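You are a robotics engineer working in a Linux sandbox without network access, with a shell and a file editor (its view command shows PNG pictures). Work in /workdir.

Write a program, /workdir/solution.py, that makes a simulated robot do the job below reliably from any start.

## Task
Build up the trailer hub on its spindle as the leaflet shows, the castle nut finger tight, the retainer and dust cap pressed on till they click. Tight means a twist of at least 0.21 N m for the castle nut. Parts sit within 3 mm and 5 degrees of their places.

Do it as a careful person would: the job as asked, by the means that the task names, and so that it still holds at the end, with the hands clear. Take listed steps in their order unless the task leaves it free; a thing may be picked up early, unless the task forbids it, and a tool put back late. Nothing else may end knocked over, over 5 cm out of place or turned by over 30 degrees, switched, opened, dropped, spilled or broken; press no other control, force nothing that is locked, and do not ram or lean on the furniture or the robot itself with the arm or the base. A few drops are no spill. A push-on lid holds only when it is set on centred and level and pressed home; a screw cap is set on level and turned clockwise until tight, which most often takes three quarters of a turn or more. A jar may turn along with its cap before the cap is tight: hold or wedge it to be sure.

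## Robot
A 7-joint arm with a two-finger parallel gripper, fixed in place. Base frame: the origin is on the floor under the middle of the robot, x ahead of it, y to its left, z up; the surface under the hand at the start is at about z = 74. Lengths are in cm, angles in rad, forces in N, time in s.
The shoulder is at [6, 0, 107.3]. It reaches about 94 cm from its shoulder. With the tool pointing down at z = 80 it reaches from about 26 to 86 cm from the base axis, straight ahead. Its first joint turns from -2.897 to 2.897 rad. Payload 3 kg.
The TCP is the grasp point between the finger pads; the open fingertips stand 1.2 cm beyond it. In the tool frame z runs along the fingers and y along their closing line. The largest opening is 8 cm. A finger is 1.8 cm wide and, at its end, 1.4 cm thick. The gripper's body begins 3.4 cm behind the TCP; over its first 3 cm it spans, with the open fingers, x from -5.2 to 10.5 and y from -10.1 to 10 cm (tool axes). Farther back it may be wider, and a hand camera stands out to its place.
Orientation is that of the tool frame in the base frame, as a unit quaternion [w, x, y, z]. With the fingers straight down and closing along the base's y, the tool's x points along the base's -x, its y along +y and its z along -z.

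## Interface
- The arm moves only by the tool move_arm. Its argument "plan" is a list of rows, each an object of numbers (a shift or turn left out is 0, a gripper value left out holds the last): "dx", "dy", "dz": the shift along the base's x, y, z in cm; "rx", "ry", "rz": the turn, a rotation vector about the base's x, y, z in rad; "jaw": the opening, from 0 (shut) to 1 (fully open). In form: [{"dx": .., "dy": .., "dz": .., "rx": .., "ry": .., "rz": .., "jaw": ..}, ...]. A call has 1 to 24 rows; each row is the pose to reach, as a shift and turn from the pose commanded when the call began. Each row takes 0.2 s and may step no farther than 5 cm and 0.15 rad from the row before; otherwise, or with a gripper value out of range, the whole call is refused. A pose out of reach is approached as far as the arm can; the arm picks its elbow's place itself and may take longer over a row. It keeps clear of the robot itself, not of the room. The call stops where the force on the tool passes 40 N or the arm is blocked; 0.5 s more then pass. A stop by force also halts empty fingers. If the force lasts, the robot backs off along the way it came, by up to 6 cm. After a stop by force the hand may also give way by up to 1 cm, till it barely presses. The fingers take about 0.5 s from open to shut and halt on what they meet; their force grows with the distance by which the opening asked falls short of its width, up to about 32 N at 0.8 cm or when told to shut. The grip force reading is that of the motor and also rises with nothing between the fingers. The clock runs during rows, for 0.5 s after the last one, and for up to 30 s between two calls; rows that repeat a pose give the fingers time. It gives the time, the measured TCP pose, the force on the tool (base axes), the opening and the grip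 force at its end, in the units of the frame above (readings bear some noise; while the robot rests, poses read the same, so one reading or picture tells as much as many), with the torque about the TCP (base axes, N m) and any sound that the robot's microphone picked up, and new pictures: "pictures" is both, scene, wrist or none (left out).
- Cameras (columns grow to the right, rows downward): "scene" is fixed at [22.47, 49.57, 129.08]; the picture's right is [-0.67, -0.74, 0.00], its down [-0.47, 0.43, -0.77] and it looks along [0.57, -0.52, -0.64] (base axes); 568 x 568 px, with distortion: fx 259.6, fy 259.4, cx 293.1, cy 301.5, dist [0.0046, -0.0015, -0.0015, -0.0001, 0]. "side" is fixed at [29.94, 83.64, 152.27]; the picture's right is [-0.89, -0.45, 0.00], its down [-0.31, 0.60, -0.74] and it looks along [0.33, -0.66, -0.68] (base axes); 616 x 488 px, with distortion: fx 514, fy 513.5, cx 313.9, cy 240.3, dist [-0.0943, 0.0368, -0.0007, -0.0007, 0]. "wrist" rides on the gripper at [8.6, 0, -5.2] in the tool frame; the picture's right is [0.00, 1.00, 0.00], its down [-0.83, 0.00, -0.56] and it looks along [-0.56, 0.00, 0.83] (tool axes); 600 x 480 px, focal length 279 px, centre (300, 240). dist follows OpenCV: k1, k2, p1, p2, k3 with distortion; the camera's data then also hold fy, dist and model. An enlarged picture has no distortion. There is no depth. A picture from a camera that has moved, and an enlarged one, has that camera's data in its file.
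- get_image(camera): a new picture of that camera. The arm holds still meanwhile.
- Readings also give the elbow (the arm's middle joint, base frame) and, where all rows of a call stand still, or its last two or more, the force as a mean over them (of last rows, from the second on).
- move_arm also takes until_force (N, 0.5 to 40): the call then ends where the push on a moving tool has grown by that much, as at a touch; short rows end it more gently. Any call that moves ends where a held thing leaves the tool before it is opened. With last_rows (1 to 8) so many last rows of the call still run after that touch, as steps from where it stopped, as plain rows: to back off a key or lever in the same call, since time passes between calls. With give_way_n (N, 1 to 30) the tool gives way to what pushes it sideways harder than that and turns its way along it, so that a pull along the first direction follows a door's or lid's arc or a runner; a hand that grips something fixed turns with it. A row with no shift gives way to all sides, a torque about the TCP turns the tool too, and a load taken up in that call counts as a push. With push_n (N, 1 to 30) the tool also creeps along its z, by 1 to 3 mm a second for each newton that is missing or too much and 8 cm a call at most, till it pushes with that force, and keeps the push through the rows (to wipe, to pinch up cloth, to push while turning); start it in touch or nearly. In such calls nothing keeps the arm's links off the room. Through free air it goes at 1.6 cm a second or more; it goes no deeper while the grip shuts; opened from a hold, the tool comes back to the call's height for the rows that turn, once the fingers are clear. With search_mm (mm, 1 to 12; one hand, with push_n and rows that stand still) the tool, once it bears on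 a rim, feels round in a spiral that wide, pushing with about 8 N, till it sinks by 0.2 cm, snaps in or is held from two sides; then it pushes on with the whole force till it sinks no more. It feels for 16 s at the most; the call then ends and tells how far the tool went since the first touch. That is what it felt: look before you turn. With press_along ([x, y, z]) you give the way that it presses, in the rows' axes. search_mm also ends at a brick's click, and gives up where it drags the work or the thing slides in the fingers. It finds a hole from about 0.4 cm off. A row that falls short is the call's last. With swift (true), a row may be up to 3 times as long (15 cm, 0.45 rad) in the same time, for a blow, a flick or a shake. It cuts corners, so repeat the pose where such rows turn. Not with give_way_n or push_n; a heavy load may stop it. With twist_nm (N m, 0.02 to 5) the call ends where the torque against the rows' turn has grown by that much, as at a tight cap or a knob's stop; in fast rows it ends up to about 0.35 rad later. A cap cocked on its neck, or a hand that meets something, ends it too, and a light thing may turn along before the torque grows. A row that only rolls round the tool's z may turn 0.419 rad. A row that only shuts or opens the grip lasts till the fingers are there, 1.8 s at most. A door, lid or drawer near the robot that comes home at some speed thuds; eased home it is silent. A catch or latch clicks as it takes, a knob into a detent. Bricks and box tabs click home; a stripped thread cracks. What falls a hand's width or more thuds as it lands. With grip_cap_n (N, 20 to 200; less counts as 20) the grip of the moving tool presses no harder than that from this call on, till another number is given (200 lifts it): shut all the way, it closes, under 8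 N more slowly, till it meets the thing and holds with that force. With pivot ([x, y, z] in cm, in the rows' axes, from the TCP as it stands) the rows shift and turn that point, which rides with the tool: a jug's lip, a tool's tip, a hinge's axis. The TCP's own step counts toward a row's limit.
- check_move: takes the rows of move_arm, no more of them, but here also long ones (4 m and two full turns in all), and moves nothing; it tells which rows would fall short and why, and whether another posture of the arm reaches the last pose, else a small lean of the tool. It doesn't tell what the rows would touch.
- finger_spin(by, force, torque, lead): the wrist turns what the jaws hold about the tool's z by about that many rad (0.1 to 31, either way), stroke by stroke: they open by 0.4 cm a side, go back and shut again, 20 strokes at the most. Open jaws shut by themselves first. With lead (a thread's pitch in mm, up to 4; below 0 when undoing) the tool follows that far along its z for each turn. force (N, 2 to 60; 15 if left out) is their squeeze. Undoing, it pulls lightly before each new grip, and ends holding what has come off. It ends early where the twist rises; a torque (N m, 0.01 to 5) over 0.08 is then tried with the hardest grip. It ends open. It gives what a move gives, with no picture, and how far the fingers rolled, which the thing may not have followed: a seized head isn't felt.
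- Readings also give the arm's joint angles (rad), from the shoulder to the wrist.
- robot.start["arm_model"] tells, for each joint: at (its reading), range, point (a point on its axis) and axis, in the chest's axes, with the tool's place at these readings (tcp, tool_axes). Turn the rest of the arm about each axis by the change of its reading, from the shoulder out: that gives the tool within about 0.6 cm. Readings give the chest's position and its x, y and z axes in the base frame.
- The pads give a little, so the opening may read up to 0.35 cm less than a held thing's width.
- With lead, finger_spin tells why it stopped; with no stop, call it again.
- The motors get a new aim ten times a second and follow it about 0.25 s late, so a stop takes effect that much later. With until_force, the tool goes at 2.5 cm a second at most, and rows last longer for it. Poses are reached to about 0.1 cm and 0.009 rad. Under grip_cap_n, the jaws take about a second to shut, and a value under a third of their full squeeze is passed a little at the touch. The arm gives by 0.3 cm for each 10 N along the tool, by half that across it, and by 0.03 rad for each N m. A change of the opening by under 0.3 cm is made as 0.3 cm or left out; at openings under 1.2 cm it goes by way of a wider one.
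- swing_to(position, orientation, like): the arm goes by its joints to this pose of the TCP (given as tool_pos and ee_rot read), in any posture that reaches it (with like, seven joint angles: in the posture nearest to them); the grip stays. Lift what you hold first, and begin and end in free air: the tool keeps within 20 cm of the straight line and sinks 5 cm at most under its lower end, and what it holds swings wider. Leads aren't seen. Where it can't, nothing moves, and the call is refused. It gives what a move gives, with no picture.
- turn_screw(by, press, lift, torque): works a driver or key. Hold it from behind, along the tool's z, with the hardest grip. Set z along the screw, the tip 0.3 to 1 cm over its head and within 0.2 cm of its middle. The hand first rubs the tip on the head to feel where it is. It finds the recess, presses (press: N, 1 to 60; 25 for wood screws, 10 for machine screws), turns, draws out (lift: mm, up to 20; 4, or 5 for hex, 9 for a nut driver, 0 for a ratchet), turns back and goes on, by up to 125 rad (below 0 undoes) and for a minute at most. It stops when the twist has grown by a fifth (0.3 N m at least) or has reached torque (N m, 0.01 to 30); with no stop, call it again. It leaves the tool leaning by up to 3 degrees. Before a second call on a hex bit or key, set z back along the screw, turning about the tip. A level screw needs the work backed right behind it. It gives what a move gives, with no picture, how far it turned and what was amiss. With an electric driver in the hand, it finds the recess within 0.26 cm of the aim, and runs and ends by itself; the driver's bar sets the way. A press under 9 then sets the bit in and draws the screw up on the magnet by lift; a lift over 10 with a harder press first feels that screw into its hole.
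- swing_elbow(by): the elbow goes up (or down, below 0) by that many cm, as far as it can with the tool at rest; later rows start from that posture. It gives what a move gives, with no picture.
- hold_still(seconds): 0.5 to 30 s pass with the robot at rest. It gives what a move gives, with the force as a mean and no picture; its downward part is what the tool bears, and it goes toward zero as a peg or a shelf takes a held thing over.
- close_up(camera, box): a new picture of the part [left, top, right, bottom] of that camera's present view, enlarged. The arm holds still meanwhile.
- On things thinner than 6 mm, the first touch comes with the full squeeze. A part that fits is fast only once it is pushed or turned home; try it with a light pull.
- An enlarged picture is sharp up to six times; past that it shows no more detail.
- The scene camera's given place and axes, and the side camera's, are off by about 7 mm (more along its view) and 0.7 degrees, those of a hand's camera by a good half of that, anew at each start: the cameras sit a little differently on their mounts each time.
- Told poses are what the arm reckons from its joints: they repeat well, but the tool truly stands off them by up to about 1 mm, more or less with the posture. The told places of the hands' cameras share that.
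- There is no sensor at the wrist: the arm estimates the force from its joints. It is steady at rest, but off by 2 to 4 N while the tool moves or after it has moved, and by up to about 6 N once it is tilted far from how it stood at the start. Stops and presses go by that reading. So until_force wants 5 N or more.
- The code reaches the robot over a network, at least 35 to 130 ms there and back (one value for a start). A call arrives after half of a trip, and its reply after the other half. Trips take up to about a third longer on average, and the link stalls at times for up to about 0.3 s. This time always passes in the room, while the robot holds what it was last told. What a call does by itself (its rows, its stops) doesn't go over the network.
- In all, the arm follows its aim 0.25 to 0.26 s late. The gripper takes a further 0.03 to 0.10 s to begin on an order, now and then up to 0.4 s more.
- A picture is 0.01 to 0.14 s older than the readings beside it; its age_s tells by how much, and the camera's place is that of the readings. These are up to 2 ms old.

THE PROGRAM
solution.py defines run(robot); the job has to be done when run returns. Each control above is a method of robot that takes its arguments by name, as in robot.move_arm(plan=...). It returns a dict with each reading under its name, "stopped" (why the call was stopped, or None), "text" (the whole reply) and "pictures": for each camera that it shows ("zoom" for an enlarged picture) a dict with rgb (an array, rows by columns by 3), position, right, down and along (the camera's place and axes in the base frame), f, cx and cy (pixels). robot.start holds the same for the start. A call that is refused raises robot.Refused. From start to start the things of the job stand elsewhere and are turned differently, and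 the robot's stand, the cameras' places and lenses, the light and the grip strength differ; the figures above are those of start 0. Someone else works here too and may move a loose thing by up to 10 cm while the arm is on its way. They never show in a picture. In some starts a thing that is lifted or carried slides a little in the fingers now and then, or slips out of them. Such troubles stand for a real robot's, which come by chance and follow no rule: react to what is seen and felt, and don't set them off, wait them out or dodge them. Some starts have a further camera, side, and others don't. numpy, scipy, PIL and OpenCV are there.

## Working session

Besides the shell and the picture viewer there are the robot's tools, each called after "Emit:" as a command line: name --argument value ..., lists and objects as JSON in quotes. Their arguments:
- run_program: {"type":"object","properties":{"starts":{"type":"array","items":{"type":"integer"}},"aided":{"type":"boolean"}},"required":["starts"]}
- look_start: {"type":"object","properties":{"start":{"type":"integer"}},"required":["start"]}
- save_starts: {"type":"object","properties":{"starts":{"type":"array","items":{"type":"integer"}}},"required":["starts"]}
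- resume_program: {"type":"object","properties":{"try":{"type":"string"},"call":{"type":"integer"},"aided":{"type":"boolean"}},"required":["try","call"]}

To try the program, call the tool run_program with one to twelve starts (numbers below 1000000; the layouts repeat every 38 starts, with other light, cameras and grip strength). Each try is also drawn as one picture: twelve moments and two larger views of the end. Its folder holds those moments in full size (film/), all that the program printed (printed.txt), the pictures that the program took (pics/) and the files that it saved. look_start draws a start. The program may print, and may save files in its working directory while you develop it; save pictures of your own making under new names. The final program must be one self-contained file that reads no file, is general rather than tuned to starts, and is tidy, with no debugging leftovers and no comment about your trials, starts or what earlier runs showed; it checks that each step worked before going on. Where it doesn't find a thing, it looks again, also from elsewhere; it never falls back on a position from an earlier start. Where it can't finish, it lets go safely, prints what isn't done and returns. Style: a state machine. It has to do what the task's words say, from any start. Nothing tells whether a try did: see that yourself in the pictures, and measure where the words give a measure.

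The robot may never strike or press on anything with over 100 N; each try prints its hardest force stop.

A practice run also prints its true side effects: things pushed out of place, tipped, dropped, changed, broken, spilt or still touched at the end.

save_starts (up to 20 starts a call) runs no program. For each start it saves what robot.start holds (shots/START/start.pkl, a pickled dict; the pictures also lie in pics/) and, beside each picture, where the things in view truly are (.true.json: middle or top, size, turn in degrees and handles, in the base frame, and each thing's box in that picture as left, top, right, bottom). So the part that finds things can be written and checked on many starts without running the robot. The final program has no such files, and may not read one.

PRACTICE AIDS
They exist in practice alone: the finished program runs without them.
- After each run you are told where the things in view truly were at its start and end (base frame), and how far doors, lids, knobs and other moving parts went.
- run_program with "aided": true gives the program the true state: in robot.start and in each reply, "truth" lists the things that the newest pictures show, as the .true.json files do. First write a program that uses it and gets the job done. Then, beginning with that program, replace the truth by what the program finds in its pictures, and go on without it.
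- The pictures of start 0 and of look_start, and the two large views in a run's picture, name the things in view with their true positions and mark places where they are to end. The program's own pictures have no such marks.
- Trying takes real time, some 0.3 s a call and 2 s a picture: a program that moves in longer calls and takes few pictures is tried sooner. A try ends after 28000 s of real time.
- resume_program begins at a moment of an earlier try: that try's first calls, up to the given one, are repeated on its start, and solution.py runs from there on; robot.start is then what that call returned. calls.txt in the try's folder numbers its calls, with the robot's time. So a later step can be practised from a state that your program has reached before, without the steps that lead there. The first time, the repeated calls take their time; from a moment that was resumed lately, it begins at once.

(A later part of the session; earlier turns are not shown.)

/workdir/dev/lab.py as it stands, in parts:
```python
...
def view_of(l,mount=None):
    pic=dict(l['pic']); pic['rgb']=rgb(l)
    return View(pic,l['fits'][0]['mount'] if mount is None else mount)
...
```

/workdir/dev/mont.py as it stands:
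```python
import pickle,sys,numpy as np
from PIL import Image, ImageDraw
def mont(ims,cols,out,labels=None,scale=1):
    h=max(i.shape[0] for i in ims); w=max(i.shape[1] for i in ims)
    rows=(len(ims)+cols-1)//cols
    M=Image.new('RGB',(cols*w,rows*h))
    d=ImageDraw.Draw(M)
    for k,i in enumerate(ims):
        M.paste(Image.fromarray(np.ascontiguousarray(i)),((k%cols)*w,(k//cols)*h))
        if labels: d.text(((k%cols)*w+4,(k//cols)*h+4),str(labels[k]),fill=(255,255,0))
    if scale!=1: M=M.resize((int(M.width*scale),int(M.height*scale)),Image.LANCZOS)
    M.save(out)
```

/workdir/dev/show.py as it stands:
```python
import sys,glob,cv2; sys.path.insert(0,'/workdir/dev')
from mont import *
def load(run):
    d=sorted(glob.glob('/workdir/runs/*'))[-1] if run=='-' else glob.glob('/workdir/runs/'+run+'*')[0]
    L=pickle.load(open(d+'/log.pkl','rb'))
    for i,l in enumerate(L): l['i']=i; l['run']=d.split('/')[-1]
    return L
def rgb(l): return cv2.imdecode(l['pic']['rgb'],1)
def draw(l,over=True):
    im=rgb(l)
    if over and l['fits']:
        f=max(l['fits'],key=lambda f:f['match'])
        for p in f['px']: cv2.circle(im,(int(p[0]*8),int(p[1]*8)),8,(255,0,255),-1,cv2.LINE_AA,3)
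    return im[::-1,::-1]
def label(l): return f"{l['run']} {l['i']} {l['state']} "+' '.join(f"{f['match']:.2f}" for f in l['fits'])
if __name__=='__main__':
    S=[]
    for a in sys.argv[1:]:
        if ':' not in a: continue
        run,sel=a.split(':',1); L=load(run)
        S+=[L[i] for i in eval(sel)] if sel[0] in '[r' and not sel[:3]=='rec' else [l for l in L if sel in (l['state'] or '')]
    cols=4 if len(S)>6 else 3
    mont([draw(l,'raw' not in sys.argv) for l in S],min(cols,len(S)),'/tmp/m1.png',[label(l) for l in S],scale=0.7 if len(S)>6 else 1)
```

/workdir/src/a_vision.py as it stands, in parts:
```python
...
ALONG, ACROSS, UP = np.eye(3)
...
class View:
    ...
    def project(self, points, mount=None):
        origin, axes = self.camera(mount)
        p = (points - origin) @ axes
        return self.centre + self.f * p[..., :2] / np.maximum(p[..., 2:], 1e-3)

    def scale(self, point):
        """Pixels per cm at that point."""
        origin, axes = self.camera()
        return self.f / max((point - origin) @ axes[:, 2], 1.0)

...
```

View /tmp/m1.png

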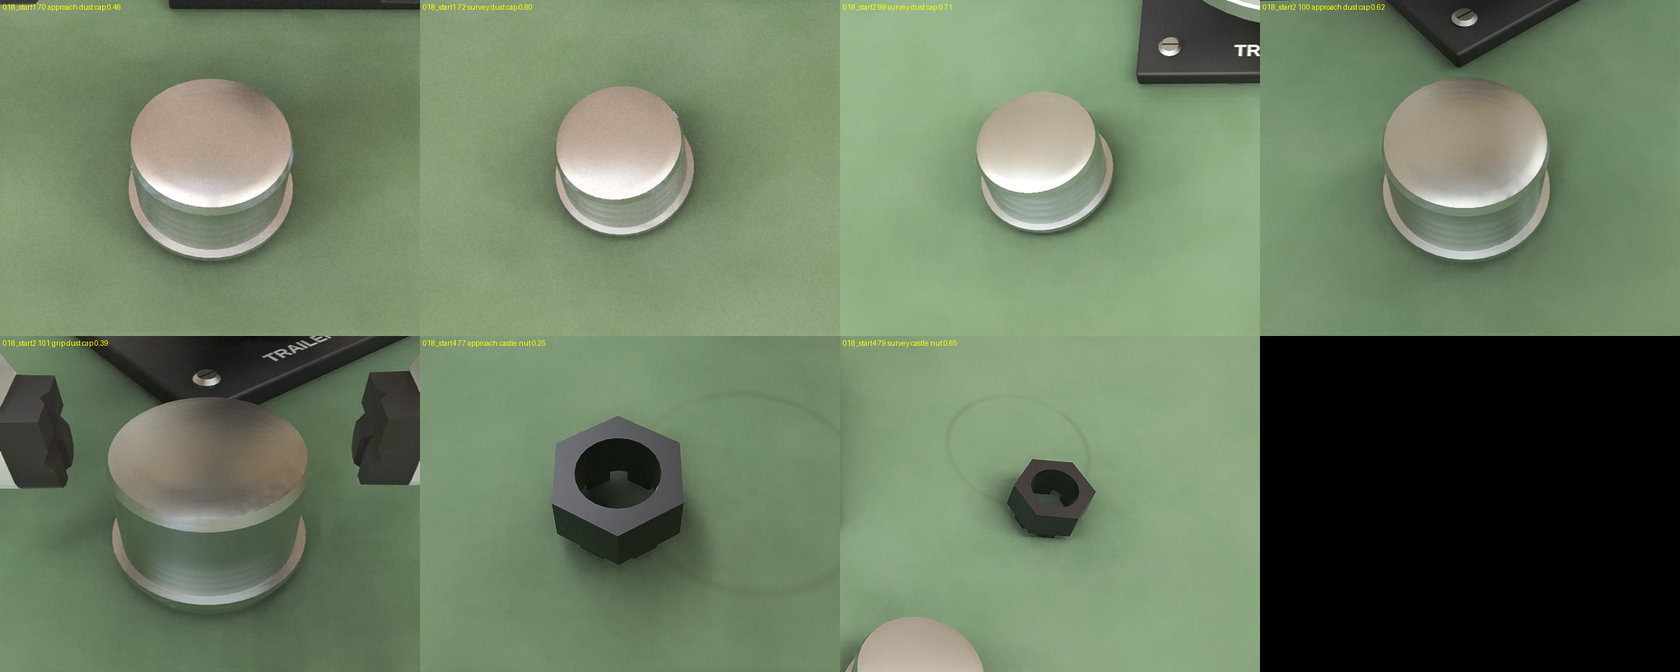

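```bash
cd /workdir && sed -n 38,92p runs/018_start2/printed.txt | cut -c1-150; echo; sed -n 26,29p runs/018_start3/printed.txt | cut -c1-150;  sed -n 48,72p runs/018_start3/printed.txt | cut -c1-150
```

```text
    grasp yaw -0.26 tilt 0.0 shift [-0.   -0.    1.35] room 1.5
[50] t=66.0 grip inner bearing p [62.54 47.56 82.33] op 6.45
    fit[22] NARROW_END_UP [62.39 47.53 74.  ] tilt 0.0 m 0.80 s 0.61 err [-0.11 -0.07  0.05] true tilt 0
[56] t=74.4 carry inner bearing p [62.33 47.5  77.33] op 4.29 held [-0.02 -0.    1.33] [-0. -0. -1.]
    fit[23] NARROW_END_UP [68.06 29.94 91.73] tilt 0.3 m 0.85 s 0.61 err [-0.04 -0.06 -0.12] true tilt 0
[59] t=78.3 put_on inner bearing p [67.99 29.92 93.12] op 4.29 held [-0.08 -0.01  1.39] [-0. -0. -1.]
      61 move_arm {'until_force': 7} p [67.89, 29.97, 86.5] F [-1.9, 0.0, 2.9] op 4.29 {'stopped': "stopped in row 13: the force on the tool changed b
      62 move_arm {'until_force': 11} p [67.82, 29.96, 86.23] F [-2.2, -1.9, 4.6] op 4.29 {'stopped': "stopped in row 4: the force on the tool changed
      63 move_arm {'until_force': 15} p [67.82, 29.96, 86.22] F [-1.5, -3.3, 4.4] op 4.29 {'stopped': "stopped in row 4: the force on the tool changed
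[63] t=86.4 carry inner bearing p [67.82 29.96 86.22] op 4.29 held [-0.08 -0.01  1.39] [-0. -0. -1.]
    fit[24] NARROW_END_UP [68.2  29.92 91.76] tilt 14.1 m 0.93 s 0.55 err [-0.03 -0.1  -0.12] true tilt 14
[66] t=88.8 put_on inner bearing p [68.14 29.96 93.12] op 4.29 held [-0.04 -0.06  1.37] [-0.25  0.   -0.97]
      68 move_arm {'until_force': 7} p [67.6, 29.87, 86.24] F [-1.9, -2.2, 1.9] op 4.29 {'stopped': "stopped in row 15: the force on the tool changed 
      69 move_arm {'until_force': 11} p [67.63, 29.86, 86.16] F [-1.8, -3.9, 3.0] op 4.29 {'stopped': "stopped in row 4: the force on the tool changed
      70 move_arm {'until_force': 15} p [67.6, 29.84, 86.11] F [-5.5, -4.9, 4.5] op 4.29 {'stopped': "stopped in row 5: the force on the tool changed 
[70] t=97.4 carry inner bearing p [67.6  29.84 86.11] op 4.29 held [-0.04 -0.06  1.37] [-0.25  0.   -0.97]
    fit[25] NARROW_END_UP [68.4  30.07 91.6 ] tilt 28.1 m 0.78 s 0.55 err [ 0.21  0.03 -0.24] true tilt 28
[73] t=100.0 put_on inner bearing p [68.07 29.99 93.13] op 4.29 held [-0.33 -0.06  1.53] [-0.47  0.01 -0.88]
      75 move_arm {'until_force': 7} p [67.16, 29.62, 86.43] F [0.4, 0.7, 0.5] op 4.29 {'stopped': "stopped in row 13: the force on the tool changed b
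      76 move_arm {'until_force': 11} p [67.26, 29.66, 86.23] F [1.7, 2.5, 3.9] op 4.29 {'stopped': "stopped in row 5: the force on the tool changed b
      77 move_arm {'until_force': 15} p [67.39, 29.73, 85.89] F [-1.0, 0.8, 4.7] op 4.29 {'stopped': "stopped in row 7: the force on the tool changed 
[77] t=109.1 carry inner bearing p [67.39 29.73 85.89] op 4.29 held [-0.33 -0.06  1.53] [-0.47  0.01 -0.88]
    fit[26] NARROW_END_UP [68.11 29.99 91.87] tilt 13.8 m 0.94 s 0.53 err [-0.13 -0.03 -0.1 ] true tilt 14
[80] t=112.1 put_on inner bearing p [68.03 29.96 93.12] op 4.29 held [-0.09 -0.01  1.25] [-0.24  0.   -0.97]
[82] t=118.9 release inner bearing p [67.64 29.84 84.14] op 4.27 held [-0.09 -0.01  1.25] [-0.24  0.   -0.97]
[83] t=119.8 inspect inner bearing p [67.65 29.84 84.14] op 6.67
    fit[27] NARROW_END_UP [67.97 29.91 78.82] tilt 0.7 m 0.90 s 0.68 err [-0.03 -0.1   0.07] true tilt 1
[86] t=122.5 survey inner bearing p [67.99 29.93 94.12] op 6.67
[88] t=125.1 choose inner bearing p [ 44.05  29.87 110.01] op 6.67
[88] t=125.1 approach castle nut p [ 44.05  29.87 110.01] op 6.67
    fit[29] NUT [85.69 24.74 74.  ] tilt 0.0 m 0.88 s 0.46 err [-0.11 -0.06  0.  ] true tilt 0
    grasp yaw -0.13 tilt 0.22 shift [-0.39 -0.07  1.8 ] room 1.7
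[92] t=131.7 grip castle nut p [85.4  24.72 82.79] op 4.86
    fit[30] NUT [85.63 24.75 74.  ] tilt 0.0 m 0.65 s 0.48 err [-0.17 -0.05  0.  ] true tilt 0
[98] t=140.7 set_down castle nut p [85.22 24.65 77.7 ] op 2.78 held [ 0.   -0.    1.84] [-0.22  0.   -0.98]
[103] t=149.7 survey castle nut p [74.86  2.5  75.77] op 5.18
[106] t=154.5 choose castle nut p [ 43.95  29.95 110.03] op 5.18
[106] t=154.5 approach wheel hub p [ 43.95  29.95 110.03] op 5.18
    fit[32] HUB [76.44 46.84 74.  ] tilt 0.0 m 0.87 s 0.68 err [-0.06 -0.06  0.  ] true tilt 0
    grasp yaw 0.00 tilt 0.33 shift [-0.  -0.   6.8] room 4.6
[110] t=162.4 grip wheel hub p [76.56 46.89 87.78] op 7.67
    fit[33] HUB [76.47 46.89 74.  ] tilt 0.0 m 0.56 s 0.56 err [-0.03 -0.01  0.  ] true tilt 0
      116 move_arm {} p [76.55, 46.95, 82.5] F [-0.8, 0.2, 0.0] op 5.97 {'stopped': 'stopped in row 2: the force on the tool passed its limit at 40 N 
   !! Interrupted stopped in row 2: the force on the tool passed its limit at 40 N (the readings are from after the stop); the commanded pose is now t
[116] t=171.2 recover wheel hub p [76.55 46.95 82.5 ] op 5.97 held [ 2.16 -0.    6.4 ] [-0.32  0.   -0.95]
[118] t=173.8 survey wheel hub p [76.47 46.93 93.02] op 7.97
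    fit[35] HUB [76.59 46.95 74.  ] tilt 0.0 m 0.92 s 0.70 err [-0.01 -0.05  0.  ] true tilt 0
[121] t=176.6 choose wheel hub p [ 43.99  29.95 110.02] op 7.97
[121] t=176.6 approach wheel hub p [ 43.99  29.95 110.02] op 7.97
    fit[36] HUB [76.53 46.96 74.  ] tilt 0.0 m 0.92 s 0.68 err [-0.07 -0.04  0.  ] true tilt 0
    grasp yaw -0.00 tilt 0.33 shift [-0.  -0.   6.8] room 4.7
[125] t=183.1 grip wheel hub p [76.57 46.99 87.81] op 7.97
    fit[37] HUB [76.54 46.96 74.  ] tilt 0.0 m 0.43 s 0.55 err [-0.06 -0.04  0.  ] true tilt 0
[127] t=186.3 recover wheel hub p [76.56 46.95 82.26] op 7.97
[129] t=189.2 survey wheel hub p [76.5 46.9 93.1] op 7.97

[28] t=36.4 grip grease seal p [26.37 52.38 82.39] op 6.59
    fit[17] SEAL [26.94 52.76 74.  ] tilt 0.0 m 0.03 s 0.04 err [-3.16 -5.14  0.05] true tilt 0
[30] t=39.5 recover grease seal p [26.28 52.57 76.78] op 6.59
[32] t=42.9 survey grease seal p [26.25 52.45 93.11] op 6.88
[61] t=81.9 grip inner bearing p [45.48 38.31 82.36] op 6.44
    fit[26] NARROW_END_UP [45.43 38.33 74.  ] tilt 0.0 m 0.51 s 0.64 err [-0.07 -0.07  0.05] true tilt 0
[67] t=90.4 carry inner bearing p [45.4  38.31 77.32] op 4.29 held [0.03 0.   1.33] [-0. -0. -1.]
    fit[27] NARROW_END_UP [58.76 44.58 91.64] tilt 0.1 m 0.85 s 0.56 err [-0.04 -0.02 -0.11] true tilt 0
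[70] t=93.9 put_on inner bearing p [58.74 44.55 93.08] op 4.29 held [-0.03  0.01  1.44] [-0. -0. -1.]
      72 move_arm {'until_force': 7} p [58.65, 44.48, 86.24] F [1.0, 0.1, 0.6] op 4.25 {'stopped': "stopped in row 15: the force on the tool changed b
      73 move_arm {'until_force': 11} p [58.66, 44.48, 86.24] F [1.1, -0.6, 0.2] op 4.25 {'stopped': "stopped in row 4: the force on the tool changed 
      74 move_arm {'until_force': 15} p [58.66, 44.49, 86.23] F [-0.1, -2.3, 0.7] op 4.25 {'stopped': "stopped in row 4: the force on the tool changed
[74] t=102.1 carry inner bearing p [58.66 44.49 86.23] op 4.25 held [-0.03  0.01  1.44] [-0. -0. -1.]
    fit[28] NARROW_END_UP [58.81 44.53 91.65] tilt 14.6 m 0.93 s 0.45 err [ 0.04 -0.04 -0.02] true tilt 15
[77] t=104.5 put_on inner bearing p [58.82 44.55 93.05] op 4.25 held [ 0.02 -0.01  1.4 ] [-0.25  0.03 -0.97]
[80] t=111.9 release inner bearing p [58.52 44.33 84.08] op 4.25 held [ 0.02 -0.01  1.4 ] [-0.25  0.03 -0.97]
[81] t=112.8 inspect inner bearing p [58.53 44.33 84.1 ] op 6.66
    fit[29] NARROW_END_UP [58.73 44.52 78.8 ] tilt 0.9 m 0.90 s 0.67 err [0.04 0.02 0.05] true tilt 1
[84] t=115.5 survey inner bearing p [58.77 44.61 94.1 ] op 6.66
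[86] t=118.1 choose inner bearing p [ 41.76  27.59 109.98] op 6.66
[86] t=118.1 approach wheel hub p [ 41.76  27.59 109.98] op 6.66
    fit[31] HUB [42.92 67.71 74.  ] tilt 0.0 m 0.89 s 0.66 err [0.02 0.01 0.  ] true tilt 0
    grasp yaw 0.00 tilt 0.0 shift [-0.  -0.   6.8] room 10.7
[90] t=124.4 grip wheel hub p [42.96 67.68 87.8 ] op 7.66
    fit[32] HUB [42.92 67.63 74.  ] tilt 0.0 m 0.81 s 0.62 err [ 0.02 -0.07  0.  ] true tilt 0
[96] t=133.3 carry wheel hub p [42.88 67.75 83.07] op 5.55 held [ 0.02 -0.    6.82] [-0.  0. -1.]
    fit[33] HUB [57.1  43.1  89.02] tilt 23.6 m 0.37 s 0.24 err [-0.38 -0.47  1.28] true tilt 1
[99] t=137.2 recover wheel hub p [58.73 44.51 96.41] op 5.59 held [ 0.02 -0.    6.82] [-0.  0. -1.]
      100 move_arm {} p [58.75, 44.54, 96.42] F [1.2, 0.8, 1.3] op 7.99 {'heard': 'thud'}
```

```bash
cd /workdir && sed -n 30,72p runs/018_start4/printed.txt | grep -E "fit|!!"| cut -c1-150; sed -n 125,140p runs/018_start4/printed.txt | cut -c1-150; sed -n 151,160p runs/018_start2/printed.txt | cut -c1-150
```

```text
    fit[19] SEAL [48.5  57.77 74.  ] tilt 0.0 m 0.91 s 0.68 err [ 0.   -0.03  0.05] true tilt 0
    fit[20] SEAL [48.4  57.65 74.  ] tilt 0.0 m 0.47 s 0.63 err [-0.1  -0.15  0.05] true tilt 0
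    fit[22] SEAL [48.5  57.71 74.  ] tilt 0.0 m 0.89 s 0.76 err [-0.   -0.09  0.05] true tilt 0
    fit[23] SEAL [48.52 57.78 74.  ] tilt 0.0 m 0.92 s 0.71 err [ 0.02 -0.02  0.05] true tilt 0
    fit[24] SEAL [48.47 57.74 74.  ] tilt 0.0 m 0.51 s 0.62 err [-0.03 -0.06  0.05] true tilt 0
   !! Interrupted stopped in row 1: the held thing left the tool; the commanded pose is now the measured one
    fit[26] SEAL [49.95 55.04 74.  ] tilt 0.0 m 0.90 s 0.78 err [-0.05 -0.06  0.05] true tilt 0
    fit[27] SEAL [49.99 55.08 74.  ] tilt 0.0 m 0.90 s 0.72 err [-0.01 -0.02  0.05] true tilt 0
    fit[28] SEAL [49.97 54.99 74.  ] tilt 0.0 m 0.44 s 0.64 err [-0.03 -0.11  0.05] true tilt 0
    fit[30] SEAL [49.96 55.05 74.  ] tilt 0.0 m 0.87 s 0.77 err [-0.04 -0.05  0.05] true tilt 0
    fit[31] SEAL [49.97 55.06 74.  ] tilt 0.0 m 0.90 s 0.73 err [-0.03 -0.04  0.05] true tilt 0
    fit[32] SEAL [49.98 55.   74.  ] tilt 0.0 m 0.49 s 0.63 err [-0.02 -0.1   0.05] true tilt 0
    fit[34] SEAL [49.95 55.04 74.  ] tilt 0.0 m 0.90 s 0.76 err [-0.05 -0.06  0.05] true tilt 0
    fit[35] SEAL [50.   55.06 74.  ] tilt 0.0 m 0.91 s 0.72 err [ 0.   -0.04  0.05] true tilt 0
      190 move_arm {} p [64.13, 7.96, 85.03] F [0.3, 2.2, 1.4] op 0.0 {'stopped': 'stopped in row 3: the held thing left the tool; the commanded pose 
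   !! Interrupted stopped in row 3: the held thing left the tool; the commanded pose is now the measured one
[190] t=280.2 recover outer bearing p [64.13  7.96 85.03] op 0.0 held [0.01 0.   1.81] [ 0. -0. -1.]
[192] t=283.0 survey outer bearing p [64.12  7.98 93.09] op 6.71
    fit[56] WIDE_END_UP [63.37  9.   74.  ] tilt 0.0 m 0.94 s 0.61 err [-0.13  0.1  -0.05] true tilt 180
[195] t=285.3 choose outer bearing p [ 44.    25.02 110.03] op 6.71
[195] t=285.3 approach outer bearing p [ 44.    25.02 110.03] op 6.71
    fit[57] WIDE_END_UP [63.48  8.87 74.  ] tilt 0.0 m 0.89 s 0.62 err [-0.02 -0.03 -0.05] true tilt 180
    grasp yaw 0.52 tilt 0.0 shift [-0.  -0.   1.8] room 1.9
[199] t=291.8 grip outer bearing p [63.43  8.98 82.81] op 6.4
    fit[58] WIDE_END_UP [63.44  8.85 74.  ] tilt 0.0 m 0.51 s 0.60 err [-0.06 -0.05 -0.05] true tilt 180
[205] t=300.4 carry outer bearing p [63.42  8.72 77.82] op 4.3 held [-0.07  0.    1.8 ] [ 0.01  0.   -1.  ]
    fit[59] WIDE_END_UP [67.95 25.   91.22] tilt 0.4 m 0.87 s 0.64 err [-0.06  0.   -0.03] true tilt 180
[208] t=303.9 put_on outer bearing p [67.93 25.   93.1 ] op 4.3 held [-0.01 -0.01  1.88] [ 0.  0. -1.]
[210] t=308.2 release outer bearing p [67.97 24.95 87.7 ] op 4.3 held [-0.01 -0.01  1.88] [ 0.  0. -1.]
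[211] t=309.2 inspect outer bearing p [68.03 24.95 87.71] op 6.71
      226 move_arm {} p [75.22, 2.54, 93.01] F [1.3, -1.4, -0.6] op 0.0 {'stopped': 'stopped in row 6: the held thing left the tool; the commanded pos
   !! Interrupted stopped in row 6: the held thing left the tool; the commanded pose is now the measured one
[226] t=331.7 recover castle nut p [75.22  2.54 93.01] op 0.0 held [-0.02  0.    1.77] [ 0. -0. -1.]
[228] t=333.7 survey castle nut p [75.23  2.53 93.04] op 5.18
    fit[61] NUT [68.18  3.33 74.  ] tilt 0.0 m 0.89 s 0.50 err [ 0.08 -0.07  0.  ] true tilt 0
[231] t=336.7 choose castle nut p [ 44.02  29.98 110.02] op 5.18
[231] t=336.7 approach castle nut p [ 44.02  29.98 110.02] op 5.18
    fit[62] NUT [68.05  3.33 74.  ] tilt 0.0 m 0.88 s 0.52 err [-0.05 -0.07  0.  ] true tilt 0
    grasp yaw 0.22 tilt 0.0 shift [-0.  -0.   1.8] room 5.7
[235] t=342.5 grip castle nut p [68.11  3.34 82.81] op 4.89
```

```bash
cd /workdir && sed -n 110,119p runs/018_start2/calls.txt | cut -c1-260; sed -n 93,108p runs/018_start2/printed.txt | cut -c1-150; python dev/show.py "018_start3:[33]" "018_start2:[33,37]"
```

```text
110 162.5 s close_up
111 165.4 s move_arm
112 165.5 s close_up
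113 166.5 s move_arm
114 168.5 s move_arm
115 170.0 s move_arm
116 171.2 s move_arm
117 172.0 s move_arm
118 173.8 s move_arm
119 176.6 s move_arm
    fit[39] HUB [76.65 46.97 74.  ] tilt 0.0 m 0.91 s 0.70 err [ 0.05 -0.03  0.  ] true tilt 0
[132] t=192.0 choose wheel hub p [ 43.93  29.95 109.99] op 7.97
[132] t=192.0 approach wheel hub p [ 43.93  29.95 109.99] op 7.97
    fit[40] HUB [76.54 46.97 74.  ] tilt 0.0 m 0.94 s 0.68 err [-0.06 -0.03  0.  ] true tilt 0
    grasp yaw -0.00 tilt 0.33 shift [-0.  -0.   6.8] room 4.7
[136] t=198.8 grip wheel hub p [76.69 47.01 87.83] op 7.97
    fit[41] HUB [76.51 46.93 74.  ] tilt 0.0 m 0.72 s 0.57 err [-0.09 -0.07  0.  ] true tilt 0
[142] t=207.6 set_down wheel hub p [76.46 46.93 82.74] op 5.64 held [ 2.15 -0.    6.43] [-0.32 -0.   -0.95]
[147] t=216.1 survey wheel hub p [50.39 52.59 80.84] op 7.99
[150] t=220.1 choose wheel hub p [ 44.04  29.93 110.02] op 7.99
[150] t=220.1 approach wheel hub p [ 44.04  29.93 110.02] op 7.99
    fit[43] HUB [50.44 52.55 74.  ] tilt 0.0 m 0.89 s 0.64 err [-0.06 -0.05  0.  ] true tilt 0
    grasp yaw -0.00 tilt 0.0 shift [-0.  -0.   6.8] room 7.1
[154] t=226.4 grip wheel hub p [50.4  52.62 87.75] op 7.7
    fit[44] HUB [50.37 52.55 74.  ] tilt 0.0 m 0.84 s 0.63 err [-0.13 -0.05  0.  ] true tilt 0
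[160] t=235.3 carry wheel hub p [50.37 52.55 82.73] op 5.64 held [-0.   -0.    6.82] [ 0.  0. -1.]
```

View /tmp/m1.png

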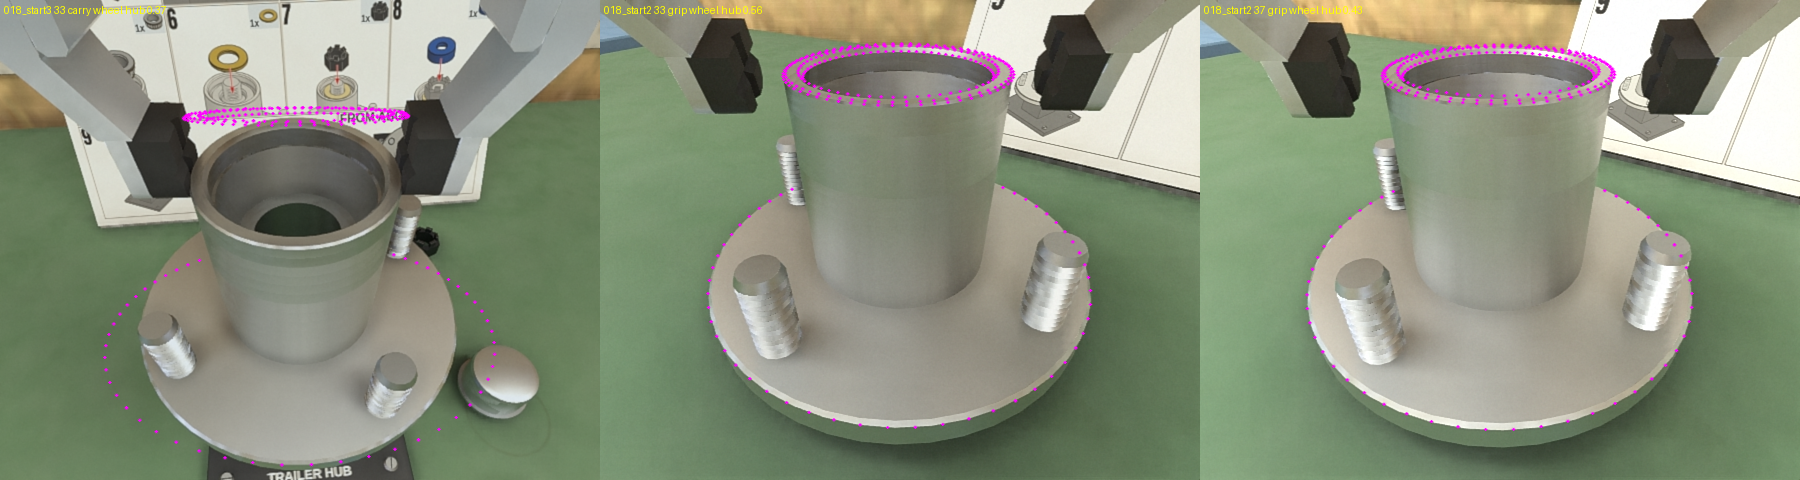

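```bash
cd /workdir && cat > dev/t.py <<'E'
from lab import *
L=load('018_start2')
ims=[]
for i in (100,101):
    im=rgb(L[i])[::-1,::-1]
    ims.append(cv2.resize(im[60:440,100:500],None,fx=2,fy=2,interpolation=cv2.INTER_CUBIC))
mont(ims,2,'/tmp/m1.png')
E
python dev/t.py; python dev/t_rings.py CAP 018_start1,018_start2 "[(2.22,3.28),(2.35,3.06),(2.58,0.95),(2.58,0.65),(2.35,0.97)]" "[]" | cut -c1-700
```

```text
CAP [(2.206, 3.269), (2.304, 3.018), (2.55, 0.967), (2.571, 0.568), (2.291, 0.962)]
 good [0.98 0.89 0.99 0.55 0.99] [1959. 1079. 1082.  670.  568.]
   appr 0.89 [-0.04  0.06 -0.01] d 17.4;   appr 0.87 [-0.06  0.08 -0.  ] d 17.5;   grip 0.91 [-0.1   0.04 -0.14] d 13.2;   appr 0.9 [-0.06  0.06 -0.03] d 17.4;   appr 0.9 [-0.08  0.07 -0.03] d 17.5;   appr 0.88 [-0.07  0.07 -0.  ] d 17.4;   grip 0.53 [-0.2  -0.   -0.03] d 13.0;   appr 0.89 [-0.06  0.07 -0.02] d 17.4;   appr 0.9 [-0.05  0.06 -0.02] d 17.4;   appr 0.87 [-0.08  0.07 -0.01] d 17.5;   appr 0.87 [-0.06  0.06 -0.01] d 17.5;   appr 0.89 [-0.06  0.08 -0.01] d 17.4;   appr 0.91 [-0.12  0.05  0.05] d 17.2;   grip 0.85 [-0.11  0.07 -0.07] d 13.0;   appr 0.88 [-0.1   0.07  0.04] d 17.1;   grip 0.85 [-0.11  0.06 -0.07] d 13.0;   appr 0.88 [-0.12  0.05  0.05] d 17.2;   grip 0.85 [-0.11  0.
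```

View /tmp/r_CAP.png

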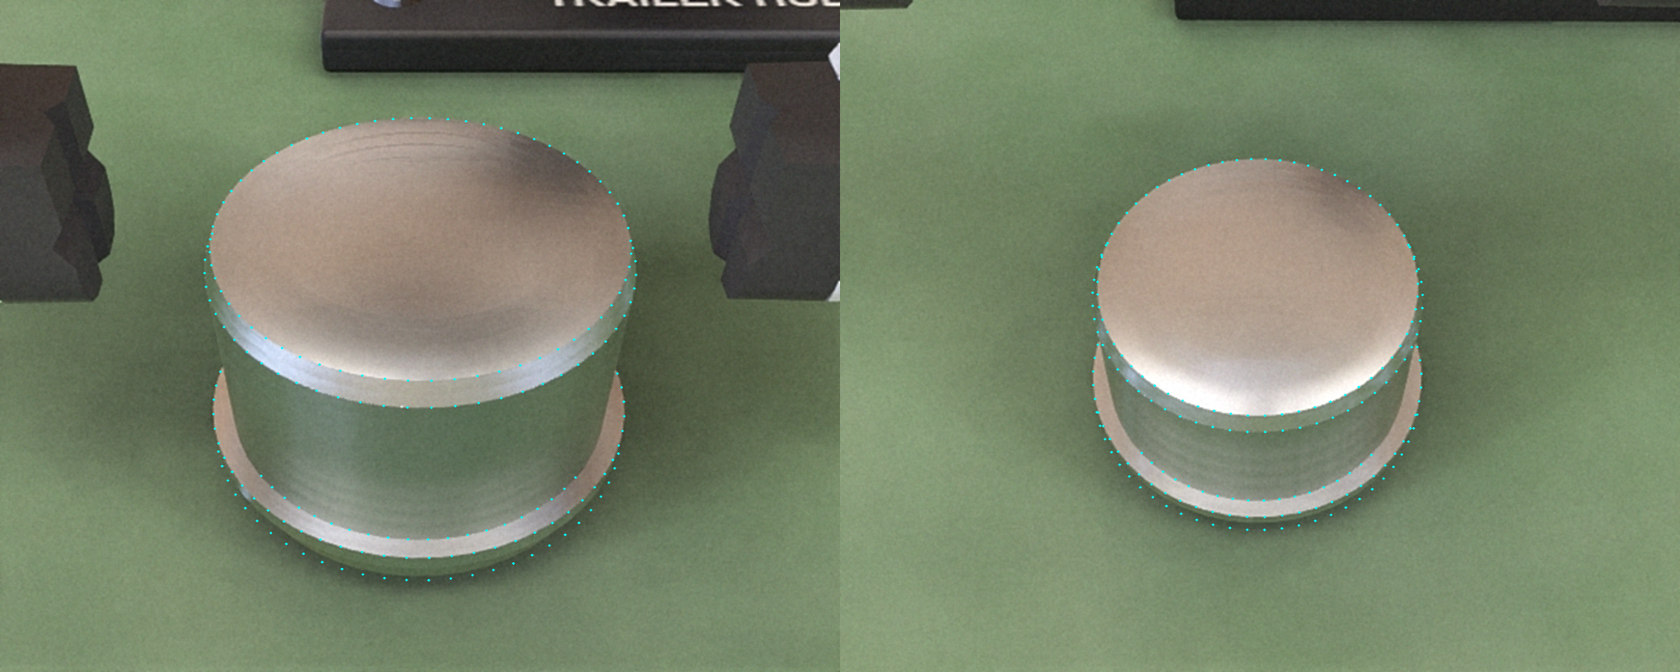

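```bash
cd /workdir && cat > dev/t_bias.py <<'E'
from lab import *
TR={"SEAL": "seal", "NARROW_END_UP": "bearing", "WIDE_END_UP": "bearing", "HUB": "hub", "WASHER": "washer", "NUT": "castle", "RETAINER": "retainer", "CAP": "cap"}
for run in sys.argv[1:]:
    L=load(run); obs=[]; done=set()
    for l in L:
        fs=[f for f in l['fits'] if f['shape'] in TR and f['match']>0.42]
        st=(l['state'] or ' ').split()[0]
        if not fs or st not in('survey','approach','grip'): continue
        f=max(fs,key=lambda f:f['match'])
        if f['shape'] in('CAP',) : continue
        t=min(l['truth'],key=lambda t:np.linalg.norm(np.array(t['centre'])-f['foot'])+9*(TR[f['shape']] not in t['name']))
        key=(st,f['shape'],tuple(t['centre']))
        if key in done or np.linalg.norm(t['centre'][:2]-f['foot'][:2])>0.4: continue
        done.add(key)
        v=view_of(l); h=getattr(prog,f['shape']).height*0.7
        obs.append((v,v.project(f['foot']+h*UP),np.r_[t['centre'][:2],f['foot'][2]+h],st,f['shape']))
    m0=obs[0][0].mount
    def res(d,parts=False):
        r=np.array([(v.project(p,m0+d)-px)/v.scale(p) for v,px,p,_,_ in obs])
        return r if parts else np.r_[r.ravel()/0.04,d[:3]/0.3,d[3:]/0.005]
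    d=least_squares(res,np.zeros(6)).x
    r0=res(np.zeros(6),True); r=res(d,True)
    print(run,len(obs),'mount',(m0*[1,1,1,100,100,100]).round(2),'corr',(d*[1,1,1,100,100,100]).round(2),'rms',r0.std(0).round(3),r.std(0).round(3))
    for st in('survey','approach','grip'):
        k=[o[3]==st for o in obs]; print('   ',st,r0[k].mean(0),r[k].mean(0),end='')
    print()
    print('   spindle fits',[(f['foot'].round(2).tolist(),round(f['match'],2)) for l in L for f in l['fits'] if f['shape']=='SPINDLE'])
E
python dev/t_bias.py 016 018_start1 018_start2 018_start3 018_start4
```

```text
Traceback (most recent call last):
  File "/workdir/dev/t_bias.py", line 7, in <module>
    st=(l['state'] or ' ').split()[0]
       ~~~~~~~~~~~~~~~~~~~~~~~~~~~^^^
IndexError: list index out of range
```

```bash
cd /workdir && sed -i "s/(l\['state'\] or ' ')/(l['state'] or 'x')/" dev/t_bias.py; python dev/t_bias.py 016 018_start1 018_start2 018_start3 018_start4
```

```text
016 23 mount [-0.3  -0.22  0.58  0.17 -0.43  0.55] corr [ 0.01  0.02 -0.07  0.04 -0.14  0.05] rms [0.044 0.024] [0.033 0.02 ]
    survey [-0.06   0.007] [-0.001  0.001]    approach [-0.007  0.016] [ 0.    -0.002]    grip [-0.001  0.04 ] [0.001 0.001]
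   spindle fits [([67.75, 25.43, 74.72], np.float64(0.91)), ([68.34, 25.33, 74.07], np.float64(0.83)), ([68.16, 25.03, 74.07], np.float64(0.83)), ([68.09, 25.03, 74.02], np.float64(0.88)), ([68.07, 25.0, 74.03], np.float64(0.9))]
018_start1 21 mount [ 0.06 -0.07 -0.5   0.01  0.07  0.23] corr [-0.03  0.   -0.19  0.09 -0.12 -0.04] rms [0.073 0.041] [0.029 0.027]
    survey [-0.138 -0.023] [-0.002  0.001]    approach [-0.04  -0.013] [ 0.007 -0.002]    grip [-0.045  0.044] [-0.005  0.001]
   spindle fits [([63.42, 20.09, 73.66], np.float64(0.93)), ([63.19, 19.74, 73.86], np.float64(0.86)), ([63.05, 20.13, 73.87], np.float64(0.84)), ([63.14, 20.12, 73.92], np.float64(0.91)), ([63.11, 20.06, 73.94], np.float64(0.88))]
018_start2 31 mount [ 0.02 -0.23 -0.35  0.53  0.69  0.49] corr [ 0.01  0.1  -0.05  0.22  0.08  0.11] rms [0.032 0.053] [0.027 0.027]
    survey [ 0.051 -0.028] [ 0.002 -0.002]    approach [0.033 0.062] [0.005 0.003]    grip [0.014 0.079] [-0.007 -0.001]
   spindle fits [([68.63, 29.88, 74.02], np.float64(0.95)), ([68.17, 29.43, 73.98], np.float64(0.89)), ([67.98, 29.98, 73.95], np.float64(0.85)), ([68.03, 29.98, 74.01], np.float64(0.86)), ([68.01, 29.96, 74.01], np.float64(0.9))]
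018_start3 15 mount [-0.37 -0.15  0.19 -0.05  0.58  0.61] corr [ 0.02  0.03 -0.08  0.04  0.03 -0.03] rms [0.04  0.025] [0.028 0.019]
    survey [0.047 0.013] [-0.001  0.003]    approach [0.017 0.013] [-0.011 -0.011]    grip [0.045 0.054] [0.017 0.006]
   spindle fits [([58.64, 44.65, 74.25], np.float64(0.95)), ([58.9, 44.75, 74.04], np.float64(0.91)), ([58.76, 44.51, 74.03], np.float64(0.85)), ([58.73, 44.57, 73.99], np.float64(0.92)), ([58.76, 44.59, 74.01], np.float64(0.92))]Traceback (most recent call last):
  File "/workdir/dev/t_bias.py", line 11, in <module>
    t=min(l['truth'],key=lambda t:np.linalg.norm(np.array(t['centre'])-f['foot'])+9*(TR[f['shape']] not in t['name']))
ValueError: min() iterable argument is empty
```

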